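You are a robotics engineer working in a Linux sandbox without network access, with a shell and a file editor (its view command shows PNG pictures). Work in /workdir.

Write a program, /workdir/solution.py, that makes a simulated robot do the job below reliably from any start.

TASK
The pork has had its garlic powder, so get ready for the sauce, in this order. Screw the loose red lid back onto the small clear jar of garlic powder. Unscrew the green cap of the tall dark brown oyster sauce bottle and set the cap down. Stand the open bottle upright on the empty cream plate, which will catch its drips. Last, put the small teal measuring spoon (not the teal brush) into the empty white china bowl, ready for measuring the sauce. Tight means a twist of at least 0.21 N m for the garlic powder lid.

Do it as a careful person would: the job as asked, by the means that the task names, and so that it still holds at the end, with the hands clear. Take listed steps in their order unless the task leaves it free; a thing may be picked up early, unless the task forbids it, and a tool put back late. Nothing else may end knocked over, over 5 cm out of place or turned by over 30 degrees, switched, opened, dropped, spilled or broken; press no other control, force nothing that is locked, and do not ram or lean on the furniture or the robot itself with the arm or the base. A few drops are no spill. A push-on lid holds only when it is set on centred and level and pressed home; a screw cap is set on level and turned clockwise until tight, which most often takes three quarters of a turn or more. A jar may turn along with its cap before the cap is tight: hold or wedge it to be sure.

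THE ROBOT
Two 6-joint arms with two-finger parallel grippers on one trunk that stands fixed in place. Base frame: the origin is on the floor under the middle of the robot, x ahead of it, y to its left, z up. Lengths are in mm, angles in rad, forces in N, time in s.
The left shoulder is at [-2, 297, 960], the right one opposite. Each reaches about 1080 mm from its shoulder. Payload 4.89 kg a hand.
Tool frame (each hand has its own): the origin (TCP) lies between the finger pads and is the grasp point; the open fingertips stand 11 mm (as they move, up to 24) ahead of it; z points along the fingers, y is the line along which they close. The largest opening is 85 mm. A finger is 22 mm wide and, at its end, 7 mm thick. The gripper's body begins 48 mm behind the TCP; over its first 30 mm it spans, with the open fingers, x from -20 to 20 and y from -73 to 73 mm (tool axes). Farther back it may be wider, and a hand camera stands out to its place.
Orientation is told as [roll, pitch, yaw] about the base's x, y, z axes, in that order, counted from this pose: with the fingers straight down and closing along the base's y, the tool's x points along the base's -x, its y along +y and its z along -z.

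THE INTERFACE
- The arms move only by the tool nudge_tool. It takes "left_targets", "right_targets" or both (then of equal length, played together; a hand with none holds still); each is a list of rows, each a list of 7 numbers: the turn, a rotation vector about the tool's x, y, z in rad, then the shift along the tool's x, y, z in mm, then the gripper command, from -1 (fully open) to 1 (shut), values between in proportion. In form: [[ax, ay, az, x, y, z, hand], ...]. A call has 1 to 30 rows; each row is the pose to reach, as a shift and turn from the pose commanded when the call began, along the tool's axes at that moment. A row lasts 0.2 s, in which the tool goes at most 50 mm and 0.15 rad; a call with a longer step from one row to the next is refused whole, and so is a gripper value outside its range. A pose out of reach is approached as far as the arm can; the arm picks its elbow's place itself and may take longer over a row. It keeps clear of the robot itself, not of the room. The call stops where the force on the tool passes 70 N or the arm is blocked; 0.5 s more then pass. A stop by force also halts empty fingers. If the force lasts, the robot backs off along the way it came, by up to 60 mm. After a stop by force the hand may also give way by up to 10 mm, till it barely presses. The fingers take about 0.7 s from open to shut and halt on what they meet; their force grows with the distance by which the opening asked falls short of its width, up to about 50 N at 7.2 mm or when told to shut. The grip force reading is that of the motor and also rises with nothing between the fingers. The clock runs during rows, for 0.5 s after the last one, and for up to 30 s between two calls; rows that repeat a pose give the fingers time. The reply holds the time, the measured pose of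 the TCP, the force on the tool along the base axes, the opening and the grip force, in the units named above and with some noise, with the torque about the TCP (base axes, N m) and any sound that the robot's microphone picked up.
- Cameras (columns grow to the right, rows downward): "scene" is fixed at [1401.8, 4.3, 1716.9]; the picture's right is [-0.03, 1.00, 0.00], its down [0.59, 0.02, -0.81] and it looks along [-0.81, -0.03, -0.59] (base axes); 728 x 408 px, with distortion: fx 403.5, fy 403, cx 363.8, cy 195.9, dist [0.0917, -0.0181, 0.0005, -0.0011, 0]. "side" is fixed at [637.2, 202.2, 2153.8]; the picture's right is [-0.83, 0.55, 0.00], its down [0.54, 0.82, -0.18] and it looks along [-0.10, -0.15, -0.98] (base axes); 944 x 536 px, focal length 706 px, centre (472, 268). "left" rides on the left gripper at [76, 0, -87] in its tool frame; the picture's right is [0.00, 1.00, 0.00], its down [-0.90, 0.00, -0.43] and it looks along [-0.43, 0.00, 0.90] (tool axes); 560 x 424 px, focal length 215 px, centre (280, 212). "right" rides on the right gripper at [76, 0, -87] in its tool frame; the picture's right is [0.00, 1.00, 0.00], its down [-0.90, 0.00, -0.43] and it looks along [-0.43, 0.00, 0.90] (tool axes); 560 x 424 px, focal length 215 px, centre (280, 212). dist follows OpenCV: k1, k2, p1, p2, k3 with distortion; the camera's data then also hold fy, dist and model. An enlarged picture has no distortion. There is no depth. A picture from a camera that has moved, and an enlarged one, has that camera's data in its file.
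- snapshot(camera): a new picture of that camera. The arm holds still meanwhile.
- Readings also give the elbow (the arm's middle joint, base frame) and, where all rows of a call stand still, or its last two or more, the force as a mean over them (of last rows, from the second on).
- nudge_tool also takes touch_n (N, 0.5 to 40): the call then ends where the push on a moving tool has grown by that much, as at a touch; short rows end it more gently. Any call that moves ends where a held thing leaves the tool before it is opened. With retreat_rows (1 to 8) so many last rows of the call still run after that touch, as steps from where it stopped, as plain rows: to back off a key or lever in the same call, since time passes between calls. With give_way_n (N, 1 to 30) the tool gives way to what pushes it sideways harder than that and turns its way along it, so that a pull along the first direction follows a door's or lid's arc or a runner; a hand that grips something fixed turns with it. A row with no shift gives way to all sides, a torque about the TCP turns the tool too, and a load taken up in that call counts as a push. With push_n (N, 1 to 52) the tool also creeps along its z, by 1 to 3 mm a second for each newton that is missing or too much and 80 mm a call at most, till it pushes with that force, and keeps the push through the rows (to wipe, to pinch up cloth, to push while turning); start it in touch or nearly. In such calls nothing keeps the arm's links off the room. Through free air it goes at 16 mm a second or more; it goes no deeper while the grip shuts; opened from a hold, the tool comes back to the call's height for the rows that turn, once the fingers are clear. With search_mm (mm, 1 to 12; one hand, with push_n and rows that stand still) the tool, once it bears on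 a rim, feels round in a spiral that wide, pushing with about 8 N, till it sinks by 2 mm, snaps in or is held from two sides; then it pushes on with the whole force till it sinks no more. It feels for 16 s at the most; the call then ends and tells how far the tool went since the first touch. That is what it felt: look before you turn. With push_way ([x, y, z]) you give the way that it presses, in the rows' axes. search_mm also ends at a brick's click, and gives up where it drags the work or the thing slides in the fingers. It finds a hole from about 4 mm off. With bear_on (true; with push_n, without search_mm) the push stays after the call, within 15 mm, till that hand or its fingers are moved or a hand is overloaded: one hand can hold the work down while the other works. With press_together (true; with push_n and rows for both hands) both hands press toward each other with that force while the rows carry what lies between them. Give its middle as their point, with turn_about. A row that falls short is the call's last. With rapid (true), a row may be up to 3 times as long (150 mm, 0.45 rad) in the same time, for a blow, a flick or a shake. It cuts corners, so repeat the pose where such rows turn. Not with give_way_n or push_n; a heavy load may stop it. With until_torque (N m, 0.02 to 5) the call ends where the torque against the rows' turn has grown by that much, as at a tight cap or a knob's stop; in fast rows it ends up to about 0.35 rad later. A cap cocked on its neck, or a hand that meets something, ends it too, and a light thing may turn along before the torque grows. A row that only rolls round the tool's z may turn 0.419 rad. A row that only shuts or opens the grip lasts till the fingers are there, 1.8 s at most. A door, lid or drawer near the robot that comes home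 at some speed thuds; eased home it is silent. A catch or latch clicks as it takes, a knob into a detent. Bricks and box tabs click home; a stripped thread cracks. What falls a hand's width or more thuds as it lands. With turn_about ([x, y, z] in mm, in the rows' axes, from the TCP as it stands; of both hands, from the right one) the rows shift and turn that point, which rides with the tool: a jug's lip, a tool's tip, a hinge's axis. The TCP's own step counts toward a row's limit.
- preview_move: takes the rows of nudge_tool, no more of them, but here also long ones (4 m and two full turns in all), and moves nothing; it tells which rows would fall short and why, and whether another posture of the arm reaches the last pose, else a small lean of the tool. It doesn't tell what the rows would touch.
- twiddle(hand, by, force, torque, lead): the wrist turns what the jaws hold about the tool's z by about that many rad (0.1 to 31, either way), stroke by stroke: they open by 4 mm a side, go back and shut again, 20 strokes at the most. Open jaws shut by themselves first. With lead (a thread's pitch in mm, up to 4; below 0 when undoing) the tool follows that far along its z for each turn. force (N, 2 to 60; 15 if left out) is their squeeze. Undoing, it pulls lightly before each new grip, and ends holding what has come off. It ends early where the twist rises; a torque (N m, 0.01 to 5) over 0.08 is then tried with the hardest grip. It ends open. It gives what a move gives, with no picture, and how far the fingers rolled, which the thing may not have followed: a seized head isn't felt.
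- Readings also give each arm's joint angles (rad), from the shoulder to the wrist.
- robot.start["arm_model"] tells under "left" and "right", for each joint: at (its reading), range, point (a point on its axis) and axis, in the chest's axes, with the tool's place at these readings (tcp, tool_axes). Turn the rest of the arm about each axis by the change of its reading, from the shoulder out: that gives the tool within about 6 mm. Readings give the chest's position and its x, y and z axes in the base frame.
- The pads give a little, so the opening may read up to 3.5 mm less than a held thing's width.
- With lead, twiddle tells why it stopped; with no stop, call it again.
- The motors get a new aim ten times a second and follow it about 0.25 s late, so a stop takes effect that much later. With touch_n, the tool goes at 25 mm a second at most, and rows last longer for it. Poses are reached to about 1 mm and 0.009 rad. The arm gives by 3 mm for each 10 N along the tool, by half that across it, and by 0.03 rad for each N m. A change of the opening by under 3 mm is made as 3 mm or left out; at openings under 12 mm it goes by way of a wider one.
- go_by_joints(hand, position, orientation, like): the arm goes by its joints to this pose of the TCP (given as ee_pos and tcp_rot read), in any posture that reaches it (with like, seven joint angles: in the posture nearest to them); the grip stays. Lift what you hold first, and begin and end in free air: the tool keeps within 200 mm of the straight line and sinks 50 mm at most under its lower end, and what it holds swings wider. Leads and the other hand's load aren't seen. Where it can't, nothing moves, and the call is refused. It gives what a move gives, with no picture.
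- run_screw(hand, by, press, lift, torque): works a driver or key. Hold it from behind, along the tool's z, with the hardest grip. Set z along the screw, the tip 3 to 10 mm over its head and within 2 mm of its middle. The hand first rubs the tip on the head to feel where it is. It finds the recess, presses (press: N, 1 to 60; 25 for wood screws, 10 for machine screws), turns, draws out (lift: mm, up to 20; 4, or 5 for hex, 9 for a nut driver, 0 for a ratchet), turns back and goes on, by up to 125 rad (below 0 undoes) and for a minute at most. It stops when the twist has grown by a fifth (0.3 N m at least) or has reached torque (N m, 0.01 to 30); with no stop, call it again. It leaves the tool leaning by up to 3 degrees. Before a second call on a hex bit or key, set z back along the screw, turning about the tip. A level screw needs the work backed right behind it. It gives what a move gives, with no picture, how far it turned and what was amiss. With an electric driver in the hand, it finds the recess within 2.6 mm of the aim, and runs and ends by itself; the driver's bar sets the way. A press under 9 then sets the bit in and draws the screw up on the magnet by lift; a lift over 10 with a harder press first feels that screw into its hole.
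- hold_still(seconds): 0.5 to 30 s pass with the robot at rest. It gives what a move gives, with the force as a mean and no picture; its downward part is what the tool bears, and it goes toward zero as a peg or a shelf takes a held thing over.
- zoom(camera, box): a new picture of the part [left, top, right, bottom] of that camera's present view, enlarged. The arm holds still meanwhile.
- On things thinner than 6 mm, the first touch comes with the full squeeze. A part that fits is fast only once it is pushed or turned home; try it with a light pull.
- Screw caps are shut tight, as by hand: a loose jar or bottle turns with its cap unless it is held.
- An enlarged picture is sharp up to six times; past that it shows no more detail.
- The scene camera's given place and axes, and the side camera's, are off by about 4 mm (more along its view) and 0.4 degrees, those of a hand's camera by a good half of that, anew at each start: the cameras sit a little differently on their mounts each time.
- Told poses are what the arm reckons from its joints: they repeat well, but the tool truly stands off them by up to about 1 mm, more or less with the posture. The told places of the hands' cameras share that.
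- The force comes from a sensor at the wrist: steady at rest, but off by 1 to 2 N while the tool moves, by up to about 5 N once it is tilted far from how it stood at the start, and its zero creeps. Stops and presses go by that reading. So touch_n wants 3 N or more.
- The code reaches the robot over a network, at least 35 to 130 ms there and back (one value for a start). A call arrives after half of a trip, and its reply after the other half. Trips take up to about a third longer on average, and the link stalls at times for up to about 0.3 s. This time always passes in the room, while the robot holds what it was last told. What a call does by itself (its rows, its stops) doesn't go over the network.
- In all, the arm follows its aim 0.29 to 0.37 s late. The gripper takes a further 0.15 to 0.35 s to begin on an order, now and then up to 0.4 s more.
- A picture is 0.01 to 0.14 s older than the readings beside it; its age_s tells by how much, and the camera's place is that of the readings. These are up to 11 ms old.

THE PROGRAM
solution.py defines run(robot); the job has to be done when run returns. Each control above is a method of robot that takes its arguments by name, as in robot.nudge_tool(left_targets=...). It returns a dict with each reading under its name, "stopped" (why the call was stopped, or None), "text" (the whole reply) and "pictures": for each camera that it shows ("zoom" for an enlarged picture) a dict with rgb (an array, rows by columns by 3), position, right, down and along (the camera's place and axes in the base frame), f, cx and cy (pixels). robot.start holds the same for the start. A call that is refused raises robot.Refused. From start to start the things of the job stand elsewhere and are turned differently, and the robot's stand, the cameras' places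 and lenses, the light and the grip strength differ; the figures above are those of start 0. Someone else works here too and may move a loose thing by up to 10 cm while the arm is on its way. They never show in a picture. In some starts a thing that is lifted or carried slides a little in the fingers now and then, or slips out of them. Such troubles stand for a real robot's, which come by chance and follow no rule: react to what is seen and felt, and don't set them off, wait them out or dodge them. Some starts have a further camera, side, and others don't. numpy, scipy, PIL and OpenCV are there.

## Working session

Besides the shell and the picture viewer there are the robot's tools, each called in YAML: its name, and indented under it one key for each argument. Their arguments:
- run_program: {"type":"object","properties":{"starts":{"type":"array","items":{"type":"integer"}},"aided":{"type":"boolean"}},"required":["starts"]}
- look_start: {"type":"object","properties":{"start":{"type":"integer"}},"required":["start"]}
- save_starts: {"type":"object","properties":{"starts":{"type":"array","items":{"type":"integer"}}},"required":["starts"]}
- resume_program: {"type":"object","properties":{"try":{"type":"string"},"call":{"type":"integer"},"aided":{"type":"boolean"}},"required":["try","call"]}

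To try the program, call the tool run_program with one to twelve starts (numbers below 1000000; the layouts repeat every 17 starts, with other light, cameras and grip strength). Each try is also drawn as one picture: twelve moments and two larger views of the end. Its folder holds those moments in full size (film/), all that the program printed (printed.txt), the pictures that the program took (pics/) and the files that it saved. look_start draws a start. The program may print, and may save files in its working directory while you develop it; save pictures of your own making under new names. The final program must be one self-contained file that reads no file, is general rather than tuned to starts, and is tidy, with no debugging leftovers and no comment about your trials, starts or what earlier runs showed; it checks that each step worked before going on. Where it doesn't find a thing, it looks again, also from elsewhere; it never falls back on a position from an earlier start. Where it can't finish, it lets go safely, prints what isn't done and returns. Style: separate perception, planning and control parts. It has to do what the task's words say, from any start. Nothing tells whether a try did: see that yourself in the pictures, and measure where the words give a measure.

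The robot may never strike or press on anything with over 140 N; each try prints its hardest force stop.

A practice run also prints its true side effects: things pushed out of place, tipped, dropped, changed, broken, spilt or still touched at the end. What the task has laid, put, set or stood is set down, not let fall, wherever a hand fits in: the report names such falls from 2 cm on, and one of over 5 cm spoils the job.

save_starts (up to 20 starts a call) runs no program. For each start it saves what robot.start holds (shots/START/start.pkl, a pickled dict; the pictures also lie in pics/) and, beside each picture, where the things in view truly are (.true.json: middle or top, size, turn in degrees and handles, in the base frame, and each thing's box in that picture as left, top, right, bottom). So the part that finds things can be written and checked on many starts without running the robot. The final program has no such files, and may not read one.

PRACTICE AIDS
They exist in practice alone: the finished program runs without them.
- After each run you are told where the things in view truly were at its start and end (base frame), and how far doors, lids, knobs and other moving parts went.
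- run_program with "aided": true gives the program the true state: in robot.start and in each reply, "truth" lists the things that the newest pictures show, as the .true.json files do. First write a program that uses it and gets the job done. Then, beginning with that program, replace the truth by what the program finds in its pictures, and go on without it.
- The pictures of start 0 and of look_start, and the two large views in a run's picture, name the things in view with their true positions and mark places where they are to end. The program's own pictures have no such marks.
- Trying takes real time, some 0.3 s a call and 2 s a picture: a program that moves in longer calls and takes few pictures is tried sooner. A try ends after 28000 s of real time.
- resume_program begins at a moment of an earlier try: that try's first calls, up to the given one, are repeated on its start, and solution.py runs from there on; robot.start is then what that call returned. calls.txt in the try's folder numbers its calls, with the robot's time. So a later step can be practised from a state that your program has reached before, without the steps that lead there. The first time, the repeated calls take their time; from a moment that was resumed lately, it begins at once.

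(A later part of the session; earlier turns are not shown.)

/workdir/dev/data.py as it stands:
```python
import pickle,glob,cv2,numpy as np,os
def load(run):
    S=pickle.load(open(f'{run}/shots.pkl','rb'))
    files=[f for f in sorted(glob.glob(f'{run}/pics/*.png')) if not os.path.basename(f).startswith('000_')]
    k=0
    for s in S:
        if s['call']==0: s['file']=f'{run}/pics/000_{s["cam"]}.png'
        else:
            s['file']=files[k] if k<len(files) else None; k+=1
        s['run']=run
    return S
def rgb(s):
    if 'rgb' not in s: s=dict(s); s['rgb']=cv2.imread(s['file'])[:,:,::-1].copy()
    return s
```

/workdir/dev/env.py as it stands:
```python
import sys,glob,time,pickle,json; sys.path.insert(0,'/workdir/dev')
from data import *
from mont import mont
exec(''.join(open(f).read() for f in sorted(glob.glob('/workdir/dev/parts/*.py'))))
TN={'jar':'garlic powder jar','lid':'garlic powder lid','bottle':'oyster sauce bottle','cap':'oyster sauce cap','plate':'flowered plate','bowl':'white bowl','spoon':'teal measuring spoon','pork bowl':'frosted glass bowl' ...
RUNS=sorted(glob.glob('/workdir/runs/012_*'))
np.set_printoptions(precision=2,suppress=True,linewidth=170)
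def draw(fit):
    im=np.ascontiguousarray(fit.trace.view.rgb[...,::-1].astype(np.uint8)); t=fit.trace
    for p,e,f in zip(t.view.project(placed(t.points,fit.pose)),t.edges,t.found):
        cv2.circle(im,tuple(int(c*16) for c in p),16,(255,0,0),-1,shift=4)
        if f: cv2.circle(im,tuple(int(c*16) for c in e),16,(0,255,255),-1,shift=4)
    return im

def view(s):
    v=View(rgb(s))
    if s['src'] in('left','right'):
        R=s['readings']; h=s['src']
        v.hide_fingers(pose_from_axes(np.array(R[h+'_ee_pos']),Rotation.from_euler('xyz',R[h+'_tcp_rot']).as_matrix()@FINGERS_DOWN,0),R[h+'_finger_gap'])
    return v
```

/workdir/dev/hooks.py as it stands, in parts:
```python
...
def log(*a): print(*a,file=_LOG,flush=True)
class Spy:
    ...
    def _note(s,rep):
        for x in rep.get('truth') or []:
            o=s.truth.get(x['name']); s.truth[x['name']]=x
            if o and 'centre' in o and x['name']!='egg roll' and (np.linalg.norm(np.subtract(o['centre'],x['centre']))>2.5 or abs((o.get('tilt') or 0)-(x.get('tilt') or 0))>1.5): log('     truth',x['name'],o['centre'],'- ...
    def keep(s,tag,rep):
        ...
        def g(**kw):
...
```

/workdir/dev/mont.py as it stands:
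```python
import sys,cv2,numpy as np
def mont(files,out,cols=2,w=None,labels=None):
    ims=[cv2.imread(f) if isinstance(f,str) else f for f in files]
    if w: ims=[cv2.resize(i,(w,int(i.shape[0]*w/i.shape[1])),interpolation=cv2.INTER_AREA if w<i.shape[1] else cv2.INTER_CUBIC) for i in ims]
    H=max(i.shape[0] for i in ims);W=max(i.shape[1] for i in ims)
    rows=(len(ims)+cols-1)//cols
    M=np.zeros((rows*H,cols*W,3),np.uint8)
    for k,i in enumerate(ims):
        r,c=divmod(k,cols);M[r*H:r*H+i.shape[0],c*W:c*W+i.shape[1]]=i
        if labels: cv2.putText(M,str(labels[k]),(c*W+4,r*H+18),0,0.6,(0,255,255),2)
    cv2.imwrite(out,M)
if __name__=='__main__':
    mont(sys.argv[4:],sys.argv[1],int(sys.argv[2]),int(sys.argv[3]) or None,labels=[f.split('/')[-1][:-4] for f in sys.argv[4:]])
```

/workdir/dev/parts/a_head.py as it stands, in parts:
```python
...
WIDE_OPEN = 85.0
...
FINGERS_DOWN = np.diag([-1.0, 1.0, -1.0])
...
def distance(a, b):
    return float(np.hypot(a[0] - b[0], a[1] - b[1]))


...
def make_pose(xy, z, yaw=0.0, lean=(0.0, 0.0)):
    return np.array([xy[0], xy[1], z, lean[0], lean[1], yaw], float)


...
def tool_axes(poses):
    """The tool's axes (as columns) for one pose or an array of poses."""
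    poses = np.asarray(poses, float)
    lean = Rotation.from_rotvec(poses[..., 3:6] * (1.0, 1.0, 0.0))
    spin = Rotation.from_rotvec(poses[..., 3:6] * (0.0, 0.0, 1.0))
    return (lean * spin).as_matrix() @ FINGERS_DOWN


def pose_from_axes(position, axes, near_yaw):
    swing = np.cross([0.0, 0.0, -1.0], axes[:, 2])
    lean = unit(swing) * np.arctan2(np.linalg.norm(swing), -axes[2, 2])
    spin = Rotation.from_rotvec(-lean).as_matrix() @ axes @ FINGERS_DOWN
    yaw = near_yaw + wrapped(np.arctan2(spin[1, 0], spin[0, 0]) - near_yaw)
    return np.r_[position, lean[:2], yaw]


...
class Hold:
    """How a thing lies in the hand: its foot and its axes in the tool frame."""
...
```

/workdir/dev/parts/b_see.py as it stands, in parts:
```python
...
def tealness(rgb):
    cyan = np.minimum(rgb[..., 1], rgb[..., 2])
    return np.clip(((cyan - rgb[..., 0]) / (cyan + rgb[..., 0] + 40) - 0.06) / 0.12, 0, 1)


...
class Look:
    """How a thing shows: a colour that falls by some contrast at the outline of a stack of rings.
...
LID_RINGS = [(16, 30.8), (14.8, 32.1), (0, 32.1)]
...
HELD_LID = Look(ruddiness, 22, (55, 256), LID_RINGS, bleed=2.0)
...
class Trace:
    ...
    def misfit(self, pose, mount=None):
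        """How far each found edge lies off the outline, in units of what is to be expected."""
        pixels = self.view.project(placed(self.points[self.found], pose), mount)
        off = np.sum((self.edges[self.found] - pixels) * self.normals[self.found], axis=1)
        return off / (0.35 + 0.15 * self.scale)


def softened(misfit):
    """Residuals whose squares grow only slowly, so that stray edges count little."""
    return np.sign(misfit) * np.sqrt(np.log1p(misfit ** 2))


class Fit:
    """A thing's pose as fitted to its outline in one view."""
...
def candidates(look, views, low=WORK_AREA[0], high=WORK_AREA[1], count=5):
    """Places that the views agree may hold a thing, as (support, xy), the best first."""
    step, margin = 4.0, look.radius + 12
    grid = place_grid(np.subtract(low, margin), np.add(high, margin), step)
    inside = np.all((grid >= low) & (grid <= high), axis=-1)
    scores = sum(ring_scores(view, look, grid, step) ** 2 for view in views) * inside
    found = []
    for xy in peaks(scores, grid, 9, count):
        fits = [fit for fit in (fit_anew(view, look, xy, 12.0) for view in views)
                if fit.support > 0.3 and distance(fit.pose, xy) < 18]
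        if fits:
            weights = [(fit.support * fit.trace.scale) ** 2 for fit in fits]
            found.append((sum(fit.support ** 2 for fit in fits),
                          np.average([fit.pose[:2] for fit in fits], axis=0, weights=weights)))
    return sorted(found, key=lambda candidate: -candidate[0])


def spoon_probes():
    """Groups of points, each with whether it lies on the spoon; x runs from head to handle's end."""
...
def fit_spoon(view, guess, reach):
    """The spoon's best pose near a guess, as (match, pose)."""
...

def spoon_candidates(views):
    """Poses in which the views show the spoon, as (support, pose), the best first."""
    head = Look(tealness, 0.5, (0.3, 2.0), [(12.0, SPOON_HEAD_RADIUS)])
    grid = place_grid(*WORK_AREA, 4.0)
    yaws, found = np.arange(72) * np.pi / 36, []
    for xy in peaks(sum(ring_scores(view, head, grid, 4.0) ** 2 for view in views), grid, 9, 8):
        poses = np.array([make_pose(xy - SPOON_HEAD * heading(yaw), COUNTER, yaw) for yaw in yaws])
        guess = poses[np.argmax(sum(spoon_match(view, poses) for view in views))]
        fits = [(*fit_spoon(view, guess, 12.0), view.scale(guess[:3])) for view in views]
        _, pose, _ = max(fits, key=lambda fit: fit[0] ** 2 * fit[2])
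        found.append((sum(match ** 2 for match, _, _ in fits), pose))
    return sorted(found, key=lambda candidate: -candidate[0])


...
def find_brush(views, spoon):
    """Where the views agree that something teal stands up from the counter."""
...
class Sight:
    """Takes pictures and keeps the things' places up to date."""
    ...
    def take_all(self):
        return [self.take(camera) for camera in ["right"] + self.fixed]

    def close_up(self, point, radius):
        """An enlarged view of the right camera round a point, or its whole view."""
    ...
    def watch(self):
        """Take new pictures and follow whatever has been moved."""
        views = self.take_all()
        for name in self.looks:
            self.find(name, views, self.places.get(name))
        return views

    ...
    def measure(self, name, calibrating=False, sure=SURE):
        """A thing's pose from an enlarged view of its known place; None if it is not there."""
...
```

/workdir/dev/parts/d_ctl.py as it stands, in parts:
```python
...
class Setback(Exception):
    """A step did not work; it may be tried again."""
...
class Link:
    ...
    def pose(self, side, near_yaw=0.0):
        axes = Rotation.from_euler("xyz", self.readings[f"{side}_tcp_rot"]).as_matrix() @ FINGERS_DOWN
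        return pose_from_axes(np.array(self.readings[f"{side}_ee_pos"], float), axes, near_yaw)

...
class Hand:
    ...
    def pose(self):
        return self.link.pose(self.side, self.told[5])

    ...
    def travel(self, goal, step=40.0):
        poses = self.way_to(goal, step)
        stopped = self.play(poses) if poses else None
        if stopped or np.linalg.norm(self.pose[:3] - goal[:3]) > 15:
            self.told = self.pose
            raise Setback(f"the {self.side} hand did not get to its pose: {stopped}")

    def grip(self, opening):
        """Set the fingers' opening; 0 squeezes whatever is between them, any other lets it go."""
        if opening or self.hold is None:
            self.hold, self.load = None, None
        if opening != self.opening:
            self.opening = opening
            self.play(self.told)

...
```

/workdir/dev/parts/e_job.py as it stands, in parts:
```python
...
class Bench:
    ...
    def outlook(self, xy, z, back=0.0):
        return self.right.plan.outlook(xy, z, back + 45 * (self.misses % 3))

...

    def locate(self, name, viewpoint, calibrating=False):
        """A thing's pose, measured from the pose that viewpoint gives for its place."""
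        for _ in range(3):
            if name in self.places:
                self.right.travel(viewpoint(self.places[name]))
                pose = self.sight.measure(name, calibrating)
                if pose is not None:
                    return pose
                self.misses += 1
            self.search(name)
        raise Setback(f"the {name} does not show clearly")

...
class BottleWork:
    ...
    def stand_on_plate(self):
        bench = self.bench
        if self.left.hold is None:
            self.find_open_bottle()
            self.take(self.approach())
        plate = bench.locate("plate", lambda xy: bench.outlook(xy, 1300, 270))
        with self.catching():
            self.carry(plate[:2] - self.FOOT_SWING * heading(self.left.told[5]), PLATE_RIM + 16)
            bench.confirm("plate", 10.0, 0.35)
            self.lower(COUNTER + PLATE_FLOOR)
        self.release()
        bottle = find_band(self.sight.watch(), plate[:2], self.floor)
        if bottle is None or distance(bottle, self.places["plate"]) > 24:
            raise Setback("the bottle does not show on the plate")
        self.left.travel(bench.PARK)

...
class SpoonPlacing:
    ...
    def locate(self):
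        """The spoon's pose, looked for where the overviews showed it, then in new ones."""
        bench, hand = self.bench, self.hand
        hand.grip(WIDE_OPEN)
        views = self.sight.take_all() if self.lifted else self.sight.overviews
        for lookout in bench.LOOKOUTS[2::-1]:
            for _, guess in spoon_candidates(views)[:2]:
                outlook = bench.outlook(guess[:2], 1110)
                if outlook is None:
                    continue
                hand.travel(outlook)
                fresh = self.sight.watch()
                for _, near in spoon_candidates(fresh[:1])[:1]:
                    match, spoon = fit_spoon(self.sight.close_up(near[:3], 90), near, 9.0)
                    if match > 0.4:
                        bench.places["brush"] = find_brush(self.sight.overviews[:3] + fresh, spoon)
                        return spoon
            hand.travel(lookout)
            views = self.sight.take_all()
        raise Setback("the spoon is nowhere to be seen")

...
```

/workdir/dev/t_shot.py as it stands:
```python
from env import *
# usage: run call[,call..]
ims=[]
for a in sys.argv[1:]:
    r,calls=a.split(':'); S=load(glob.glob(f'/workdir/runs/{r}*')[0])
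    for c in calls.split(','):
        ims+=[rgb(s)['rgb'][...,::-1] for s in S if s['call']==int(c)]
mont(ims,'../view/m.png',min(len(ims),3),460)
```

```bash
cd /workdir && grep -v "egg roll" runs/018_start36/log.txt | grep -B4 -A14 SETBACK | cut -c1-190; echo; grep -v "egg roll" runs/018_start38/log.txt | grep -B8 -A12 SETBACK | cut -c1-190; cd dev; python3 t_shot.py 018_start38:111,115
```

```text
  [106] zoom right measure plate
## measure ('plate', ([748.66, 130.23, 914.  ,   0.  ,   0.  ,   0.  ]), 'sup', 0.85, 'truth', ([750., 130., 926.]), 'mount', ([-0.62,  1.51, -1.51]))
     truth oyster sauce bottle [544.0, -16.0, 1061.0] -> [548.0, -18.0, 1061.0] {'yaw': 100.0, 'tilt': 0}
  [107] t183.3 l n4 p[544.3 -16.9 1139.7] r[-0.019 -1.131 -0.41] F[-0.8 0.9 -0.1] T[-0.17 -0.12 -0.44] g55.6/13.1  row 4 (left hand): the held thing left the tool 
!! SETBACK what the left hand held has slipped out
  [108] t184.8 l n4 p[544.2 -16.9 1139.6] r[-0.016 -1.131 -0.414] F[-0.5 2.8 -0.5] T[-0.15 -0.05 -0.33] g55.6/47.3   
  [109] t186.1 l n1 p[544.2 -17.0 1139.6] r[-0.016 -1.131 -0.414] F[-0.1 3.3 -0.3] T[-0.19 -0.02 -0.4] g85.2/0.0   
  [110] t188.4 l n8 p[543.8 -16.8 1099.5] r[-0.016 -1.131 -0.414] F[-0.1 3.1 -0.5] T[-0.18 -0.05 -0.37] g85.2/0.1 {'touch_n': 6.0}  
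  [111] t190.4 l n1 p[543.7 -16.7 1099.6] r[-0.016 -1.131 -0.414] F[-0.2 3.1 -0.3] T[-0.17 -0.03 -0.35] g68.8/47.6   
  [112] t191.5 r n2 p[475.4 -26.9 1299.8] r[-0.004 -0.248 0.531] F[1.6 0.1 0.1] T[0.01 0.22 0.02] g85.2/0.0   
  [113] zoom right measure plate
## measure ('plate', None, 'sup', 0.53, 'truth', ([750., 130., 926.]), 'mount', ([-0.62,  1.51, -1.51]))
  [114] snapshot right search plate
  [115] snapshot scene search plate
  [116] snapshot side search plate
## search ('plate', ([745.95, 131.75]), ([750., 130., 926.]))
  [117] t194.2 r n2 p[434.7 -49.4 1300.4] r[-0.002 -0.25 0.53] F[0.8 0.5 -0.7] T[-0.04 0.09 -0.01] g85.2/0.1   
  [118] zoom right measure plate
## measure ('plate', None, 'sup', 0.36, 'truth', ([750., 130., 926.]), 'mount', ([-0.62,  1.51, -1.51]))

     truth carrot piece [653.0, -549.0, 933.0] -> [626.0, -535.0, 937.0] {'yaw': 110.0, 'tilt': 0}
  [113] t184.4 r n1 p[820.9 -382.9 1111.3] r[0.002 -0.251 -0.127] F[0.1 1.0 0.8] T[-0.15 0.04 -0.02] g26.0/0.1   
     truth carrot piece [626.0, -535.0, 937.0] -> [653.0, -549.0, 933.0] {'yaw': -170.0, 'tilt': 0}
     truth carrot piece [653.0, -549.0, 933.0] -> [626.0, -535.0, 937.0] {'yaw': 110.0, 'tilt': 0}
  [114] t187.8 r n13 p[889.0 -566.7 1015.6] r[0.0 -0.005 -1.582] F[0.0 0.9 0.5] T[-0.14 0.02 0.01] g26.0/0.1   
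     truth carrot piece [626.0, -535.0, 937.0] -> [653.0, -549.0, 933.0] {'yaw': -170.0, 'tilt': 0}
     truth carrot piece [653.0, -549.0, 933.0] -> [626.0, -535.0, 937.0] {'yaw': 110.0, 'tilt': 0}
  [115] zoom right spoon_grasp 
!! SETBACK the spoon is no longer where it was
     truth carrot piece [626.0, -535.0, 937.0] -> [653.0, -549.0, 933.0] {'yaw': -170.0, 'tilt': 0}
     truth carrot piece [653.0, -549.0, 933.0] -> [626.0, -535.0, 937.0] {'yaw': 110.0, 'tilt': 0}
  [116] t189.6 r n1 p[888.9 -566.4 1015.9] r[0.0 -0.004 -1.578] F[-0.2 0.6 0.4] T[-0.08 -0.02 0.02] g85.3/0.0   
     truth carrot piece [626.0, -535.0, 937.0] -> [653.0, -549.0, 933.0] {'yaw': -170.0, 'tilt': 0}
     truth carrot piece [653.0, -549.0, 933.0] -> [626.0, -535.0, 937.0] {'yaw': 110.0, 'tilt': 0}
  [117] t194.2 r n13 p[775.2 -378.6 1111.3] r[-0.004 -0.253 -0.129] F[-0.2 0.1 0.2] T[0.0 -0.04 0.02] g85.3/0.0   
     truth carrot piece [626.0, -535.0, 937.0] -> [653.0, -549.0, 933.0] {'yaw': -170.0, 'tilt': 0}
     truth carrot piece [653.0, -549.0, 933.0] -> [626.0, -535.0, 937.0] {'yaw': 110.0, 'tilt': 0}
  [118] snapshot right watch 
     truth carrot piece [626.0, -535.0, 937.0] -> [653.0, -549.0, 933.0] {'yaw': -170.0, 'tilt': 0}
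     truth carrot piece [653.0, -549.0, 933.0] -> [626.0, -535.0, 937.0] {'yaw': 110.0, 'tilt': 0}
  [119] snapshot scene watch 
```

```bash
cd /workdir && sed -i "s/x\['name'\]!='egg roll'/x['name'] not in('egg roll','carrot piece')/" dev/hooks.py; grep -v "egg roll\|carrot" runs/018_start38/log.txt | grep -B12 -A12 SETBACK | grep "##\|zoom\|snap" | cut -c1-190; grep -v "egg roll" runs/018_start36/log.txt | sed -n "/measure ('jar'/,/turn (False/p" | head -26| cut -c1-190; cd dev; python3 t_shot.py 018_start38:109,112,115,118,121
```

```text
  [107] zoom right watch 
  [109] snapshot right watch 
  [110] snapshot scene watch 
  [111] snapshot side watch 
## watch {'bottle': [696.0, 183.0], 'jar': [442.0, -77.0], 'plate': [701.0, 180.0], 'bowl': [779.0, -41.0], 'pork bowl': [578.0, -379.0], 'cap': [614.0, -60.0]}
  [112] zoom right watch 
## locate (([ 889.28, -577.85,  914.  ,    0.  ,    0.  ,    4.71]), ([ 817., -381.,  917.]), ([ 603., -131.]))
## spoon_grasp (([ 889.35, -565.85,  939.  ,   -0.  ,    0.  ,   -1.58]), (0.0), 100.38628644569678)
  [115] zoom right spoon_grasp 
  [118] snapshot right watch 
  [119] snapshot scene watch 
  [120] snapshot side watch 
## watch {'bottle': [696.0, 183.0], 'jar': [442.0, -77.0], 'plate': [701.0, 180.0], 'bowl': [779.0, -41.0], 'pork bowl': [578.0, -379.0], 'cap': [614.0, -60.0], 'brush': [603.0, -131.0]}
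  [121] zoom right watch 
## locate (([ 817.07, -382.65,  914.  ,    0.  ,    0.  ,    4.82]), ([ 817., -381.,  917.]), ([ 840., -524.]))
## spoon_grasp (([ 818.59, -360.37,  938.69,   -0.02,    0.16,   -1.47]), (0.0), 14.512546072965051)
  [124] zoom right spoon_grasp 
## measure ('jar', ([ 517.71, -116.05,  914.  ,    0.  ,    0.  ,    0.1 ]), 'sup', 1.11, 'truth', ([ 517., -116.,  970.]), 'mount', ([-0.62,  1.51, -1.51]))
  [27] zoom right held 
## held (([-0.94,  0.08, 20.52]), ([ -1.06,   2.67, -57.23]), 'sup', 0.84, 'lid', ([ 580.28, -132.53, 1054.39]), ([ 579., -132., 1063.]))
     truth garlic powder lid [579.0, -132.0, 1063.0] -> [517.0, -118.0, 1047.0] {'yaw': 99.0, 'tilt': 3}
  [28] t40.6 r n11 p[517.5 -117.3 1058.7] r[0.047 -0.022 0.74] F[0.1 0.1 1.0] T[-0.02 0.01 0.02] g63.6/47.7   
  [29] zoom right held 
## held (([-0.98, -0.69, 20.48]), ([ -1.06,   2.67, -57.23]), 'sup', 0.8, 'lid', ([ 518.37, -116.13, 1038.24]), ([ 517., -118., 1047.]))
     truth garlic powder lid [517.0, -118.0, 1047.0] -> [516.0, -117.0, 1040.0] {'yaw': 99.0, 'tilt': 3}
  [30] t42.0 r n2 p[516.8 -117.1 1051.8] r[0.047 -0.022 0.74] F[-0.6 -0.5 1.2] T[0.07 -0.09 0.01] g63.6/47.6   
  [31] t43.5 r n4 p[516.8 -117.1 1051.7] r[0.047 -0.022 0.74] F[-0.3 0.1 1.0] T[-0.02 -0.05 0.01] g63.6/48.1   
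     truth garlic powder lid [516.0, -117.0, 1040.0] -> [516.0, -117.0, 1033.0] {'yaw': 99.0, 'tilt': 3}
  [32] t44.9 r n6 p[517.1 -116.9 1044.6] r[0.047 -0.022 0.74] F[-1.0 0.1 1.8] T[0.02 -0.15 0.0] g63.6/47.6 {'touch_n': 4.0} row 4 (right hand): touch 
  [33] t46.5 r n4 p[517.2 -116.8 1044.2] r[0.047 -0.03 0.74] F[-0.3 -1.0 6.5] T[0.23 -0.12 0.0] g63.6/47.5   
## contact_side [0.24 0.97]
     truth garlic powder lid [517.0, -117.0, 1033.0] -> [516.0, -117.0, 1042.0] {'yaw': 99.0, 'tilt': 3}
  [34] t47.8 r n3 p[517.4 -117.0 1053.7] r[0.047 -0.023 0.74] F[0.4 -0.4 0.0] T[0.05 0.06 0.0] g63.6/47.7   
  [35] zoom right held 
## held (([-0.77, -0.43, 20.49]), ([ -1.06,   2.67, -57.23]), 'sup', 0.74, 'lid', ([ 517.96, -115.78, 1033.24]), ([ 516., -117., 1042.]))
  [36] t48.9 r n1 p[517.8 -116.2 1051.4] r[0.047 -0.023 0.74] F[-0.2 -0.5 1.4] T[0.06 -0.04 -0.01] g63.6/47.6   
  [37] t50.4 r n4 p[517.8 -116.3 1051.5] r[0.047 -0.023 0.74] F[0.3 -0.4 0.9] T[0.05 0.05 -0.01] g63.6/47.6   
     truth garlic powder lid [517.0, -116.0, 1040.0] -> [517.0, -116.0, 1025.0] {'yaw': 99.0, 'tilt': 3}
  [38] t52.3 r n6 p[517.6 -116.1 1036.9] r[0.047 -0.023 0.74] F[-0.3 -0.5 1.5] T[0.09 -0.04 -0.01] g63.6/47.9 {'touch_n': 4.0} row 6 (right hand): touch 
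     truth garlic powder lid [517.0, -116.0, 1025.0] -> [518.0, -117.0, 1025.0] {'yaw': 99.0, 'tilt': 1}
  [39] t53.4 r n2 p[518.1 -116.4 1036.2] r[0.028 -0.015 0.738] F[-1.2 -2.2 20.7] T[-0.52 0.02 -0.05] g63.6/47.8   
  [40] t54.4 r n1 p[518.1 -116.4 1036.2] r[0.028 -0.015 0.738] F[-1.0 -2.1 20.6] T[-0.54 -0.02 -0.04] g63.6/47.4   
  [41] t56.1 r n5 p[518.0 -116.3 1035.9] r[0.026 -0.014 0.342] F[-0.2 -2.8 19.4] T[-0.81 0.11 0.02] g63.6/47.6 {'until_torque': 0.15}  
```

View /workdir/view/m.png

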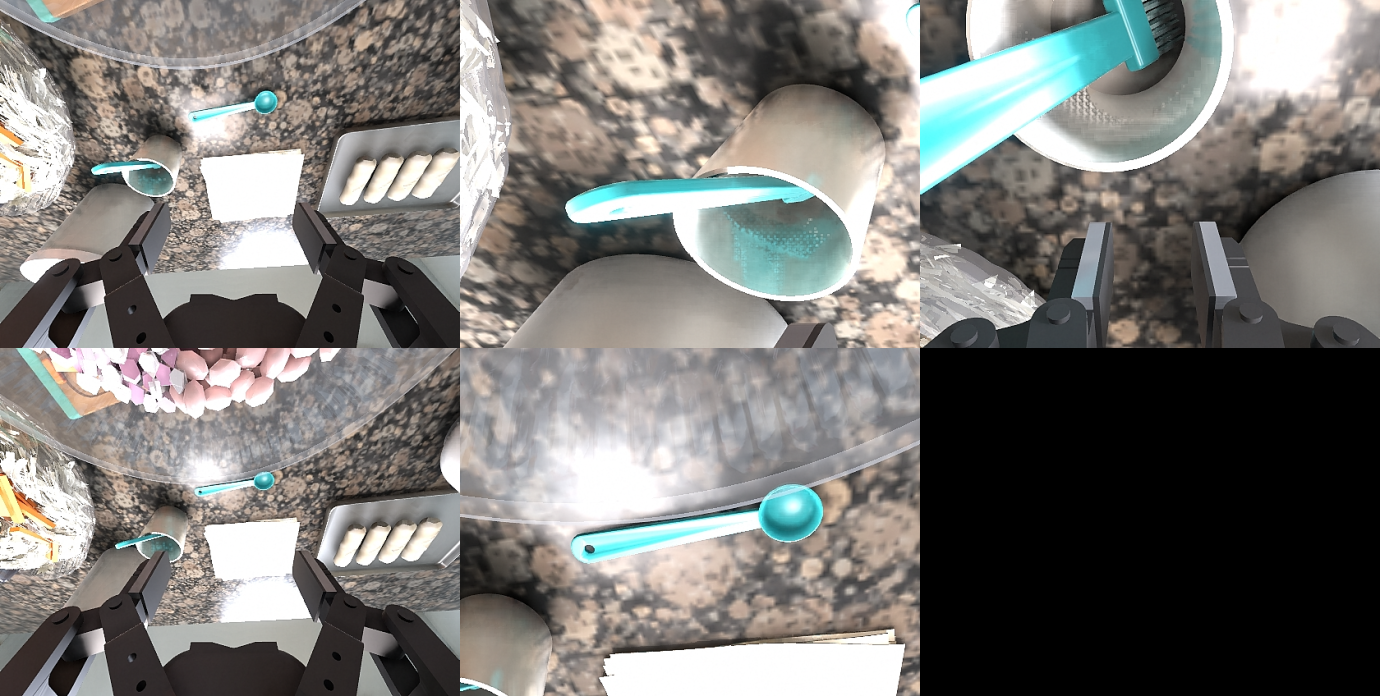

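```bash
cd /workdir/dev && cat > t_sp2.py <<'E'
from env import *
import env
def teal2(rgb):
    cyan = np.minimum(rgb[..., 1], rgb[..., 2])
    return np.clip(((cyan - rgb[..., 0]) / np.minimum(cyan + rgb[..., 0] + 40, 300) - 0.06) / 0.12, 0, 1)
if len(sys.argv)>1: env.tealness=teal2
for r in sorted(glob.glob('/workdir/runs/01[78]_*')):
    S=load(r); sp=S[0]['truth'][TN['spoon']]['centre']
    over=[view(s) for s in S if (s['call']==0 and s['cam'] in('left','right')) or 3<=s['call']<=6 and s['cam']!='zoom']
    k=[i for i,s in enumerate(S) if s['tag'].startswith('watch') and s['cam']=='zoom' and S[i-1]['cam']!='zoom'][-1 if '38' not in r else -2]
    j=k-1
    while S[j]['cam']!='right': j-=1
    fresh=[view(s) for s in S[j:k]]
    f=lambda c:' '.join(f'{s:.2f}@{distance(p,sp):.0f}' for s,p in c[:3])
    m=fit_spoon(view(S[k]),make_pose(sp,914,np.radians(S[0]['truth'][TN['spoon']]['yaw'])),9.)[0]
    print(r[-2:],len(over),f(spoon_candidates(over)),'| one',f(spoon_candidates(fresh[:1])),'| all',f(spoon_candidates(fresh)),f'| zoom {m:.2f}')
E
python3 t_sp2.py > /tmp/a.txt & python3 t_sp2.py 1 > /tmp/b.txt; wait; cat /tmp/a.txt; echo; cat /tmp/b.txt; grep -rh "cornstarch" ../runs/01[78]*/log.txt | head -2; python3 - <<'E'
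import pickle,glob
T={}
for f in glob.glob('/workdir/runs/01[78]*/shots.pkl'):
    t=pickle.load(open(f,'rb'))[-1]['truth']; b=t['white bowl']['centre']
    for k,v in t.items():
        if 'centre' in v and k not in T: T[k]=([v['centre'][0]-b[0],v['centre'][1]-b[1],v['centre'][2]],v.get('size'))
for k,v in T.items(): print(k,v)
E
```

```text
18 5 2.20@3 0.57@219 0.40@3 | one 1.00@2 0.19@5 0.05@45 | all 1.58@2 0.27@5 0.13@383 | zoom 0.88
23 5 1.47@7 0.20@2 0.18@401 | one 0.36@3 0.17@307 0.15@0 | all 0.92@3 0.25@0 0.08@386 | zoom 0.56
24 5 1.57@4 0.37@5 0.24@433 | one 0.92@1 0.22@4 0.10@338 | all 2.39@1 0.57@4 0.12@433 | zoom 1.00
25 5 1.55@1 0.51@425 0.35@440 | one 0.56@3 0.23@3 0.12@272 | all 1.02@3 0.37@3 0.24@447 | zoom 0.78
26 5 0.89@2 0.25@235 0.24@3 | one 0.81@2 0.06@5 0.03@383 | all 2.34@2 0.40@6 0.08@377 | zoom 0.51
29 5 1.12@2 0.43@256 0.24@425 | one 0.58@2 0.14@5 0.04@316 | all 0.68@2 0.42@253 0.24@239 | zoom 0.62
27 5 1.41@5 0.37@4 0.31@312 | one 0.76@4 0.11@5 0.10@231 | all 2.11@4 0.43@4 0.14@391 | zoom 0.82
28 5 1.68@1 0.51@319 0.29@449 | one 0.36@2 0.16@242 0.07@5 | all 1.46@2 0.26@3 0.15@189 | zoom 0.53
30 5 2.03@5 0.45@489 0.21@518 | one 0.69@1 0.09@4 0.09@278 | all 2.46@1 0.33@5 0.19@499 | zoom 1.00
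31 5 2.24@8 0.50@256 0.44@8 | one 1.00@5 0.15@6 0.06@35 | all 2.95@5 0.55@8 0.15@259 | zoom 0.96
32 5 1.47@7 0.69@280 0.43@281 | one 0.65@4 0.13@321 0.06@8 | all 0.84@4 0.13@276 0.11@8 | zoom 0.84
33 5 0.48@2 0.32@397 0.16@395 | one 0.59@4 0.24@1 0.15@305 | all 1.03@4 0.34@1 0.11@49 | zoom 0.85
34 5 1.64@8 0.39@299 0.33@440 | one 0.25@2 0.13@292 0.03@9 | all 0.99@3 0.22@7 0.15@425 | zoom 0.79
36 5 1.64@5 0.29@13 0.21@429 | one 0.51@1 0.17@320 0.07@4 | all 1.31@1 0.30@289 0.23@13 | zoom 0.81
37 5 1.96@8 0.50@7 0.22@456 | one 0.63@3 0.19@296 0.08@2 | all 2.05@3 0.45@7 0.18@475 | zoom 0.95
38 5 1.83@4 0.33@480 0.33@4 | one 0.24@2 0.23@212 0.03@263 | all 1.79@3 0.14@40 0.11@21 | zoom 0.11
39 5 0.56@411 0.47@8 0.36@441 | one 0.88@2 0.18@0 0.06@323 | all 1.93@2 0.43@273 0.37@0 | zoom 0.77
48 5 1.39@6 0.64@414 0.39@437 | one 1.00@2 0.21@3 0.03@346 | all 1.37@2 0.28@3 0.21@414 | zoom 0.92

18 5 2.42@2 0.82@219 0.47@4 | one 1.00@2 0.19@5 0.06@44 | all 1.58@2 0.27@5 0.09@382 | zoom 1.00
23 5 1.55@7 0.30@395 0.30@268 | one 0.42@3 0.22@309 0.22@0 | all 0.94@3 0.31@0 0.06@43 | zoom 0.72
24 5 1.78@4 0.43@5 0.36@446 | one 1.00@2 0.27@5 0.09@340 | all 2.55@2 0.66@5 0.12@433 | zoom 1.00
25 5 1.59@1 0.65@425 0.36@440 | one 0.63@3 0.25@3 0.14@272 | all 1.10@3 0.38@3 0.26@299 | zoom 0.86
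26 5 1.14@2 0.43@236 0.29@3 | one 0.98@2 0.10@5 0.04@37 | all 2.62@2 0.49@6 0.08@304 | zoom 0.66
29 5 1.71@2 0.59@256 0.34@6 | one 0.66@2 0.21@4 0.05@317 | all 0.77@2 0.45@253 0.26@239 | zoom 0.82
27 5 1.42@5 0.41@312 0.41@446 | one 0.99@4 0.15@4 0.10@234 | all 2.33@4 0.48@4 0.16@390 | zoom 0.94
28 5 1.78@1 0.70@320 0.52@450 | one 0.70@3 0.18@4 0.14@243 | all 1.88@3 0.40@4 0.13@402 | zoom 0.76
30 5 2.41@5 0.44@489 0.22@528 | one 1.00@1 0.15@3 0.03@288 | all 2.82@1 0.44@3 0.18@499 | zoom 1.00
31 5 2.55@8 0.66@256 0.50@8 | one 1.00@5 0.16@6 0.06@34 | all 2.95@5 0.56@8 0.31@258 | zoom 1.00
32 5 1.97@7 0.90@280 0.45@280 | one 0.98@3 0.13@7 0.07@324 | all 1.23@3 0.18@7 0.13@276 | zoom 1.00
33 5 0.52@396 0.39@272 0.30@397 | one 0.59@4 0.25@1 0.19@306 | all 1.15@4 0.43@1 0.14@49 | zoom 0.87
34 5 2.35@3 0.57@297 0.49@439 | one 0.62@2 0.13@8 0.12@292 | all 1.67@2 0.42@8 0.22@432 | zoom 0.94
36 5 2.25@6 0.42@6 0.32@428 | one 0.80@1 0.12@3 0.11@320 | all 1.61@1 0.31@289 0.29@3 | zoom 0.93
37 5 2.18@8 0.53@7 0.30@430 | one 0.98@2 0.22@297 0.16@2 | all 2.41@2 0.56@2 0.17@299 | zoom 1.00
38 5 2.31@4 0.50@462 0.40@4 | one 0.44@2 0.22@213 0.05@4 | all 2.01@3 0.20@6 0.04@87 | zoom 0.11
39 5 0.71@3 0.55@410 0.43@439 | one 1.00@2 0.23@0 0.03@322 | all 2.19@2 0.47@0 0.44@273 | zoom 0.83
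48 5 1.65@6 0.75@413 0.74@264 | one 1.00@2 0.21@3 0.03@344 | all 1.39@2 0.29@3 0.21@414 | zoom 0.96
garlic powder jar ([-329.0, -15.0, 970.0], [66.0, 66.0, 112.0])
oyster sauce bottle ([-77.0, 222.0, 1066.0], [84.0, 84.0, 294.0])
flowered plate ([-75.0, 220.0, 926.0], [200.0, 200.0, 24.0])
teal measuring spoon ([9.0, 8.0, 955.0], [130.0, 31.0, 14.0])
white bowl ([0.0, 0.0, 957.0], [164.0, 160.0, 87.0])
oyster sauce cap ([-160.0, -22.0, 921.0], [41.0, 41.0, 14.0])
garlic powder lid ([-329.0, -15.0, 1021.0], [64.0, 64.0, 16.0])
frosted glass bowl ([-201.0, -340.0, 992.0], [338.0, 333.0, 125.0])
cutting board ([-259.0, -332.0, 922.0], [442.0, 300.0, 17.0])
egg roll ([205.0, -123.0, 932.0], [110.0, 32.0, 28.0])
steel tray ([205.0, -30.0, 923.0], [300.0, 220.0, 18.0])
kitchen scale ([175.0, 310.0, 923.0], [170.0, 220.0, 18.0])
teal pastry brush ([84.0, -472.0, 976.0], [82.0, 28.0, 118.0])
brush cup ([100.0, -465.0, 952.0], [72.0, 70.0, 75.0])
egg roll wrapper ([215.0, -319.0, 919.0], None)
carrot piece ([-122.0, -509.0, 933.0], [20.0, 9.0, 7.0])
kitchen scale tare button ([261.0, 365.0, 933.0], None)
big fluted bowl ([-36.0, -657.0, 968.0], [302.0, 297.0, 107.0])
cornstarch lid ([228.0, -605.0, 1062.0], [156.0, 155.0, 14.0])
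cornstarch canister ([228.0, -605.0, 990.0], [148.0, 144.0, 152.0])
```

```bash
cd /workdir/dev && python3 - <<'E'
p='parts/b_see.py'; s=open(p).read()
def rep(a,b):
    global s
    assert s.count(a)==1,(s.count(a),a)
    s=s.replace(a,b)
rep("/ (cyan + rgb[..., 0] + 40) - 0.06)","/ np.minimum(cyan + rgb[..., 0] + 40, 300) - 0.06)")
rep('''def spoon_candidates(views):
    """Poses in which the views show the spoon, as (support, pose), the best first."""''','''def find_spoon(views):
    """The pose in which the views best show the spoon lying on the counter; None if they do not."""''')
rep('''    return sorted(found, key=lambda candidate: -candidate[0])


def find_pork_bowl''','''    support, pose = max(found, key=lambda candidate: candidate[0], default=(0.0, None))
    return pose if support > 0.15 else None


def find_pork_bowl''')
open(p,'w').write(s)
p='parts/e_job.py'; s=open(p).read()
i=s.index('''        """The spoon's pose, looked for'''); j=s.index('''        raise Setback("the spoon is nowhere''')
s=s[:i]+'''        """The spoon's pose, once views from two places agree on it; the upright brush fails that test."""
        bench, hand = self.bench, self.hand
        hand.grip(WIDE_OPEN)
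        guess = find_spoon(self.sight.take_all() if bench.misses else self.sight.overviews)
        for lookout in bench.LOOKOUTS:
            for _ in range(3):
                outlook = None if guess is None else bench.outlook(guess[:2], 1110)
                if outlook is None:
                    break
                hand.travel(outlook)
                views = self.sight.watch()
                earlier, guess = guess, find_spoon(views)
                if guess is not None and distance(guess, earlier) < 20:
                    match, spoon = fit_spoon(self.sight.close_up(guess[:3], 90), guess, 9.0)
                    if match > 0.4:
                        bench.places["brush"] = find_brush(self.sight.overviews[:3] + views, spoon)
                        return spoon
                    break
            hand.travel(lookout)
            guess = find_spoon(self.sight.take_all())
'''+s[j:]
rep('''    def locate(self, name, viewpoint, calibrating=False):''','''    def locate(self, name, viewpoint, calibrating=False, sure=Sight.SURE):''')
rep("self.sight.measure(name, calibrating)","self.sight.measure(name, calibrating, sure)")
rep("bench.outlook(xy, 1300, 270))","bench.outlook(xy, 1300, 250), sure=0.4)")
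rep("back + 45 * (self.misses % 3))","back + (0, -40, 40)[self.misses % 3])")
open(p,'w').write(s)
E
cat > t_held2.py <<'E'
from env import *
import re
for r in sorted(glob.glob('/workdir/runs/01[78]_*')):
    S=load(r); L=open(r+'/log.txt').read()
    mount=np.array([float(x) for x in re.findall(r"'mount', \(\[(.*?)\]",L)[-1].split(',')]+[0,0,0])
    out=[]
    for s in [s for s in S if s['tag'].startswith('held') and s['cam']=='zoom' and s['readings']['right_finger_gap']<70][:2]:
        v=view(s); v.mount=mount; R=s['readings']
        t=pose_from_axes(np.array(R['right_ee_pos']),Rotation.from_euler('xyz',R['right_tcp_rot']).as_matrix()@FINGERS_DOWN,0)
        c=s['truth'][TN['lid']]['centre']; e=make_pose(c,c[2]-8)
        f=Fit(v,HELD_LID,e,10.,np.array([20,20,6,.15,.15,0])); g=Fit(v,HELD_LID,np.r_[f.pose[:2],e[2:]],3.)
        cost=lambda p:np.sum(softened(f.trace.misfit(p))**2)
        out.append(f'sup {f.support:.2f}/{g.support:.2f} d {f.pose[:3]-e[:3]} tilt {Hold(t,f.pose).axes[:2,2]*57.3} cost {cost(f.pose):.0f}/{cost(g.pose):.0f}')
    print(r[-2:],' | '.join(out))
E
python3 t_held2.py
```

```text
18 sup 0.83/0.81 d [-0.75 -0.56  0.38] tilt [0.26 0.18] cost 26/35 | sup 0.81/0.83 d [-1.03  0.03 -0.23] tilt [ 0.09 -0.02] cost 26/26
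23 sup 0.85/0.86 d [-0.5   0.55  0.47] tilt [-0.63 -0.11] cost 20/21 | sup 0.88/0.86 d [ 0.35  0.2  -0.43] tilt [-0.62 -0.65] cost 20/44
24 sup 0.91/0.91 d [ 0.03  0.98 -0.68] tilt [0.1  0.19] cost 28/49 | sup 0.88/0.74 d [ 0.    1.12 -1.04] tilt [-0.24  1.04] cost 30/73
25 sup 0.81/0.79 d [-1.11  0.26  0.73] tilt [-0.85  0.69] cost 25/37 | sup 0.81/0.84 d [-1.06  1.02  0.72] tilt [-1.78  0.25] cost 38/46
26 sup 0.88/0.81 d [ 1.65 -0.75 -0.26] tilt [-1.04 -0.81] cost 31/66 | sup 0.83/0.78 d [ 0.62 -1.02 -0.22] tilt [-1.35  0.05] cost 37/70
29 sup 0.85/0.83 d [-0.14 -0.07  0.46] tilt [-0.78 -0.86] cost 21/26 | sup 0.84/0.84 d [0.18 0.15 0.26] tilt [-0.87 -0.9 ] cost 24/27
27 sup 0.85/0.86 d [ 1.85 -0.67  0.02] tilt [-0.97 -1.03] cost 32/48 | sup 0.80/0.79 d [ 0.86 -0.09 -0.56] tilt [-0.42  1.21] cost 36/67
28 sup 0.83/0.80 d [-0.6   0.06 -0.67] tilt [-0.61 -0.19] cost 21/66 | sup 0.81/0.81 d [-0.84 -0.2  -0.7 ] tilt [-0.07  0.75] cost 31/61
30 sup 0.88/0.86 d [-0.09 -0.53 -0.3 ] tilt [-0.11 -0.66] cost 28/37 | sup 0.81/0.70 d [-0.41 -0.07 -1.2 ] tilt [-0.23 -0.21] cost 33/99
31 sup 0.86/0.85 d [-0.71  0.04  0.3 ] tilt [ 0.27 -0.23] cost 22/34 | sup 0.85/0.86 d [-0.06  1.06  0.11] tilt [-0.24  0.25] cost 25/27
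32 sup 0.86/0.89 d [-0.35 -0.13  0.25] tilt [-0.95 -0.36] cost 30/32 | sup 0.84/0.84 d [-0.81  0.99  0.37] tilt [-1.23 -0.  ] cost 27/35
33 sup 0.85/0.75 d [-0.65 -0.15 -0.75] tilt [-0.19 -1.74] cost 21/53 | sup 0.81/0.81 d [-1.37  0.02  0.19] tilt [-0.3  -0.89] cost 23/27
34 sup 0.84/0.86 d [-0.95 -0.88 -0.19] tilt [-0.29  0.06] cost 28/32 | sup 0.83/0.85 d [-0.77 -0.83 -0.4 ] tilt [ 0.07 -0.28] cost 28/41
36 sup 0.88/0.74 d [ 1.58 -0.85 -0.5 ] tilt [-0.71  3.  ] cost 25/61 | sup 0.84/0.80 d [ 1.59  1.68 -0.03] tilt [-0.89  0.26] cost 33/60
37 sup 0.90/0.84 d [-0.87  1.24 -1.08] tilt [-0.18 -1.3 ] cost 37/81 | sup 0.88/0.60 d [-2.42  1.69 -0.69] tilt [-0.4  -0.84] cost 38/164
38 sup 0.69/0.23 d [-7.6   2.16 -5.27] tilt [-7.85 -0.76] cost 29/246 | sup 0.80/0.46 d [-0.26  0.21 -0.03] tilt [-0.55  0.13] cost 32/168
39 sup 0.83/0.81 d [ 0.93 -0.15  0.12] tilt [-0.94 -0.79] cost 29/43 | sup 0.80/0.74 d [-0.07  0.   -0.71] tilt [-0.5  -1.33] cost 34/68
48 sup 0.88/0.85 d [-0.29  0.3  -0.2 ] tilt [-0.75 -0.79] cost 27/50 | sup 0.85/0.73 d [ 0.38  0.17 -0.15] tilt [-1.56 -0.35] cost 32/73
```

```bash
cd /workdir/dev && cat > t_held3.py <<'E'
from env import *
import re
ims=[]
for r in ('018_start36','018_start38','018_start37'):
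    r='/workdir/runs/'+r
    S=load(r); L=open(r+'/log.txt').read()
    mount=np.array([float(x) for x in re.findall(r"'mount', \(\[(.*?)\]",L)[-1].split(',')]+[0,0,0])
    for s in [s for s in S if s['tag'].startswith('held') and s['cam']=='zoom' and s['readings']['right_finger_gap']<70][:2]:
        v=view(s); v.mount=mount
        c=s['truth'][TN['lid']]['centre']; e=make_pose(c,c[2]-8)
        f=Fit(v,HELD_LID,e,10.,np.array([20,20,6,.15,.15,0])); im=draw(f); im[v.hidden>0]//=2; ims.append(im)
mont(ims[::2]+ims[1::2],'../view/m.png',3,520)
E
python3 t_held3.py; grep "## held" ../runs/018_start3[78]/log.txt | cut -c20-190
```

```text
/log.txt:## held (([-5.74,  2.01, 23.09]), ([ -5.36,   6.98, -56.62]), 'sup', 0.47, 'lid', ([ 428.92,  -40.73, 1052.04]), ([ 435.,  -42., 1063.]))
/log.txt:## held (([-2.1 , -0.56, 20.56]), ([ -0.62,  -0.57, -57.29]), 'sup', 0.81, 'lid', ([ 499.35,  -72.38, 1039.83]), ([ 502.,  -74., 1048.]))
/log.txt:## held (([-2.1 , -0.26, 20.56]), ([ -0.62,  -0.57, -57.29]), 'sup', 0.8, 'lid', ([ 494.76,  -70.9 , 1032.87]), ([ 496.,  -72., 1041.]))
/log.txt:## held (([-2.17, -0.22, 20.56]), ([ -0.62,  -0.57, -57.29]), 'sup', 0.8, 'lid', ([ 494.83,  -70.19, 1032.97]), ([ 496.,  -72., 1041.]))
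/log.txt:## held (([-2.21, -0.06, 20.55]), ([ -0.62,  -0.57, -57.29]), 'sup', 0.79, 'lid', ([ 494.8 ,  -70.06, 1032.37]), ([ 496.,  -72., 1041.]))
/log.txt:## held (([-7.91,  0.34, 25.32]), ([ -7.86,  -0.74, -56.75]), 'sup', 0.69, 'lid', ([ 373.43,  -57.04, 1049.6 ]), ([ 381.,  -59., 1063.]))
/log.txt:## held (([ 0.83,  0.51, 20.32]), ([ -0.75,  -0.17, -57.29]), 'sup', 0.83, 'lid', ([ 450.87,  -80.94, 1041.95]), ([ 451.,  -81., 1050.]))
```

View /workdir/view/m.png

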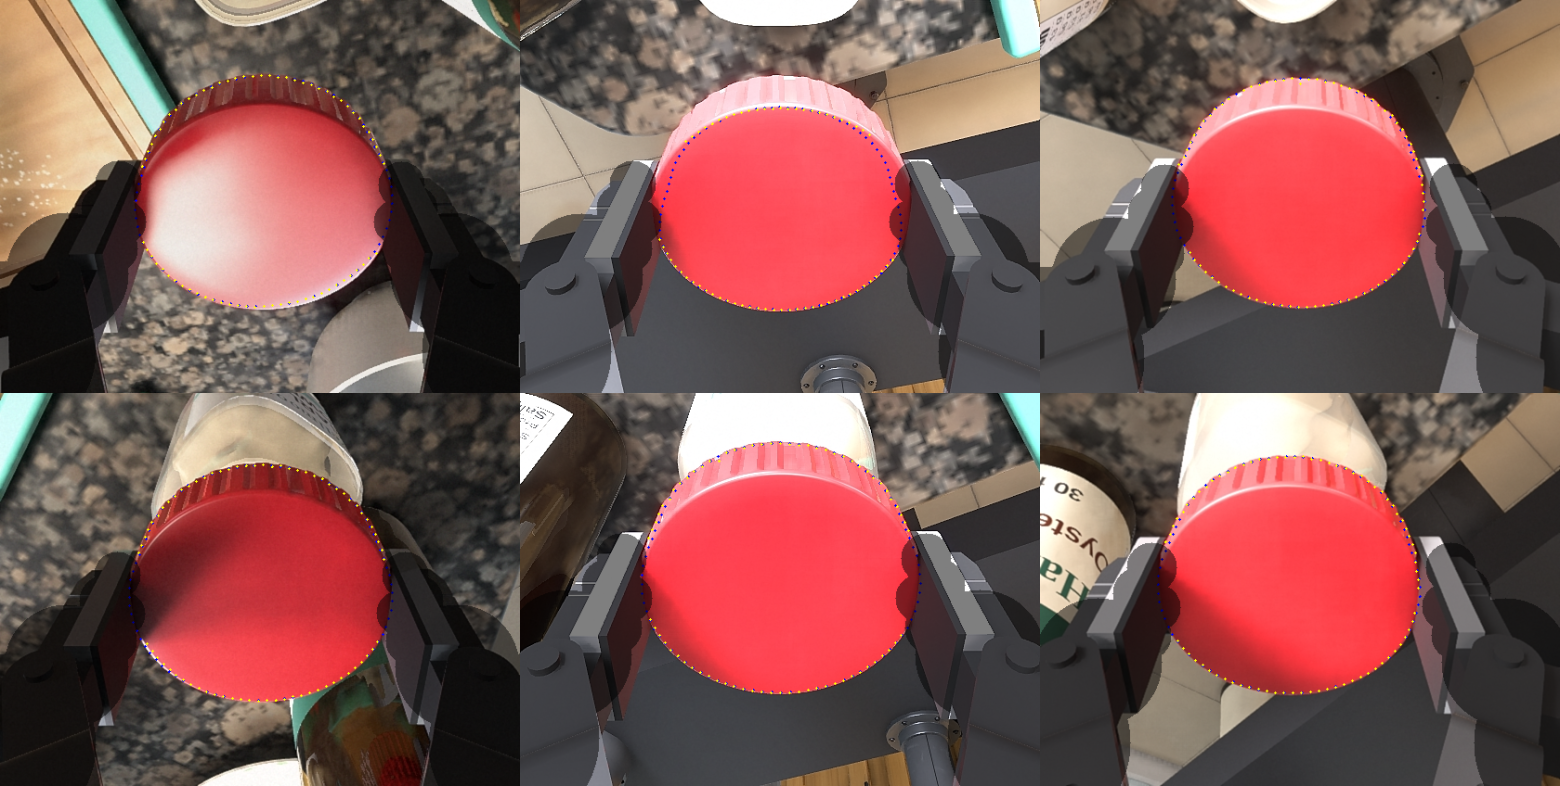

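```bash
cd /workdir/dev && cat > t_held4.py <<'E'
from env import *
import re
D=[]
for r in sorted(glob.glob('/workdir/runs/01[678]_*')):
    S=load(r); L=open(r+'/log.txt').read()
    mount=np.array([float(x) for x in re.findall(r"'mount', \(\[(.*?)\]",L)[-1].split(',')]+[0,0,0])
    for s in [s for s in S if s['tag'].startswith('held') and s['cam']=='zoom' and s['readings']['right_finger_gap']<70][:2]:
        v=view(s); v.mount=mount; R=s['readings']
        t=pose_from_axes(np.array(R['right_ee_pos']),Rotation.from_euler('xyz',R['right_tcp_rot']).as_matrix()@FINGERS_DOWN,0)
        c=s['truth'][TN['lid']]['centre']; e=make_pose(c,c[2]-8,0,t[3:5]); D.append((r[-2:],v,t,e))
for cap,con,bleed in((80,22,2.),(45,15,2.),(45,15,2.6),(32,11,2.6),(32,11,3.2)):
    def rud(rgb): return np.clip(rgb[...,0]-rgb[...,1]-(cap<80)*np.maximum(rgb[...,1]-rgb[...,2],0),-999 if cap==80 else 0,cap)
    look=Look(rud,con,(cap*.6,256),LID_RINGS,bleed=bleed); A=[]
    for n,v,t,e in D:
        f=Fit(v,look,e,10.,np.array([20,20,6,.15,.15,0]))
        A.append(np.r_[f.support,(f.pose[:3]-e[:3])@tool_axes(t),Hold(t,f.pose).axes[:2,2]*57.3])
    A=np.array(A); print(cap,con,bleed,'median',np.median(A,0),'sd',A.std(0),'max',np.abs(A[:,1:]).max(0),'minsup',A[:,0].min())
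E
python3 t_held4.py
```

```text
80 22 2.0 median [ 0.84 -0.38  0.18  0.19 -0.41 -0.2 ] sd [0.04 1.43 0.55 0.92 1.19 0.79] max [7.89 1.56 5.3  7.85 3.  ] minsup 0.691358024691358
45 15 2.0 median [ 0.83 -0.11  0.14 -0.4  -0.71 -0.28] sd [0.06 1.05 0.64 0.51 1.46 1.18] max [3.45 2.6  1.44 9.73 5.3 ] minsup 0.43209876543209874
45 15 2.6 median [ 0.83 -0.45  0.14  0.05 -0.76 -0.32] sd [0.04 1.52 0.53 1.01 1.16 0.86] max [8.56 1.59 5.99 7.48 3.2 ] minsup 0.5925925925925926
32 11 2.6 median [ 0.81 -0.2   0.14 -0.19 -0.72 -0.36] sd [0.03 0.96 0.53 0.49 0.8  0.77] max [2.48 1.63 1.13 2.31 2.02] minsup 0.7407407407407407
32 11 3.2 median [ 0.81 -0.52  0.14  0.27 -0.78 -0.36] sd [0.03 0.96 0.53 0.5  0.78 0.77] max [2.69 1.62 1.4  2.36 2.01] minsup 0.7407407407407407
```

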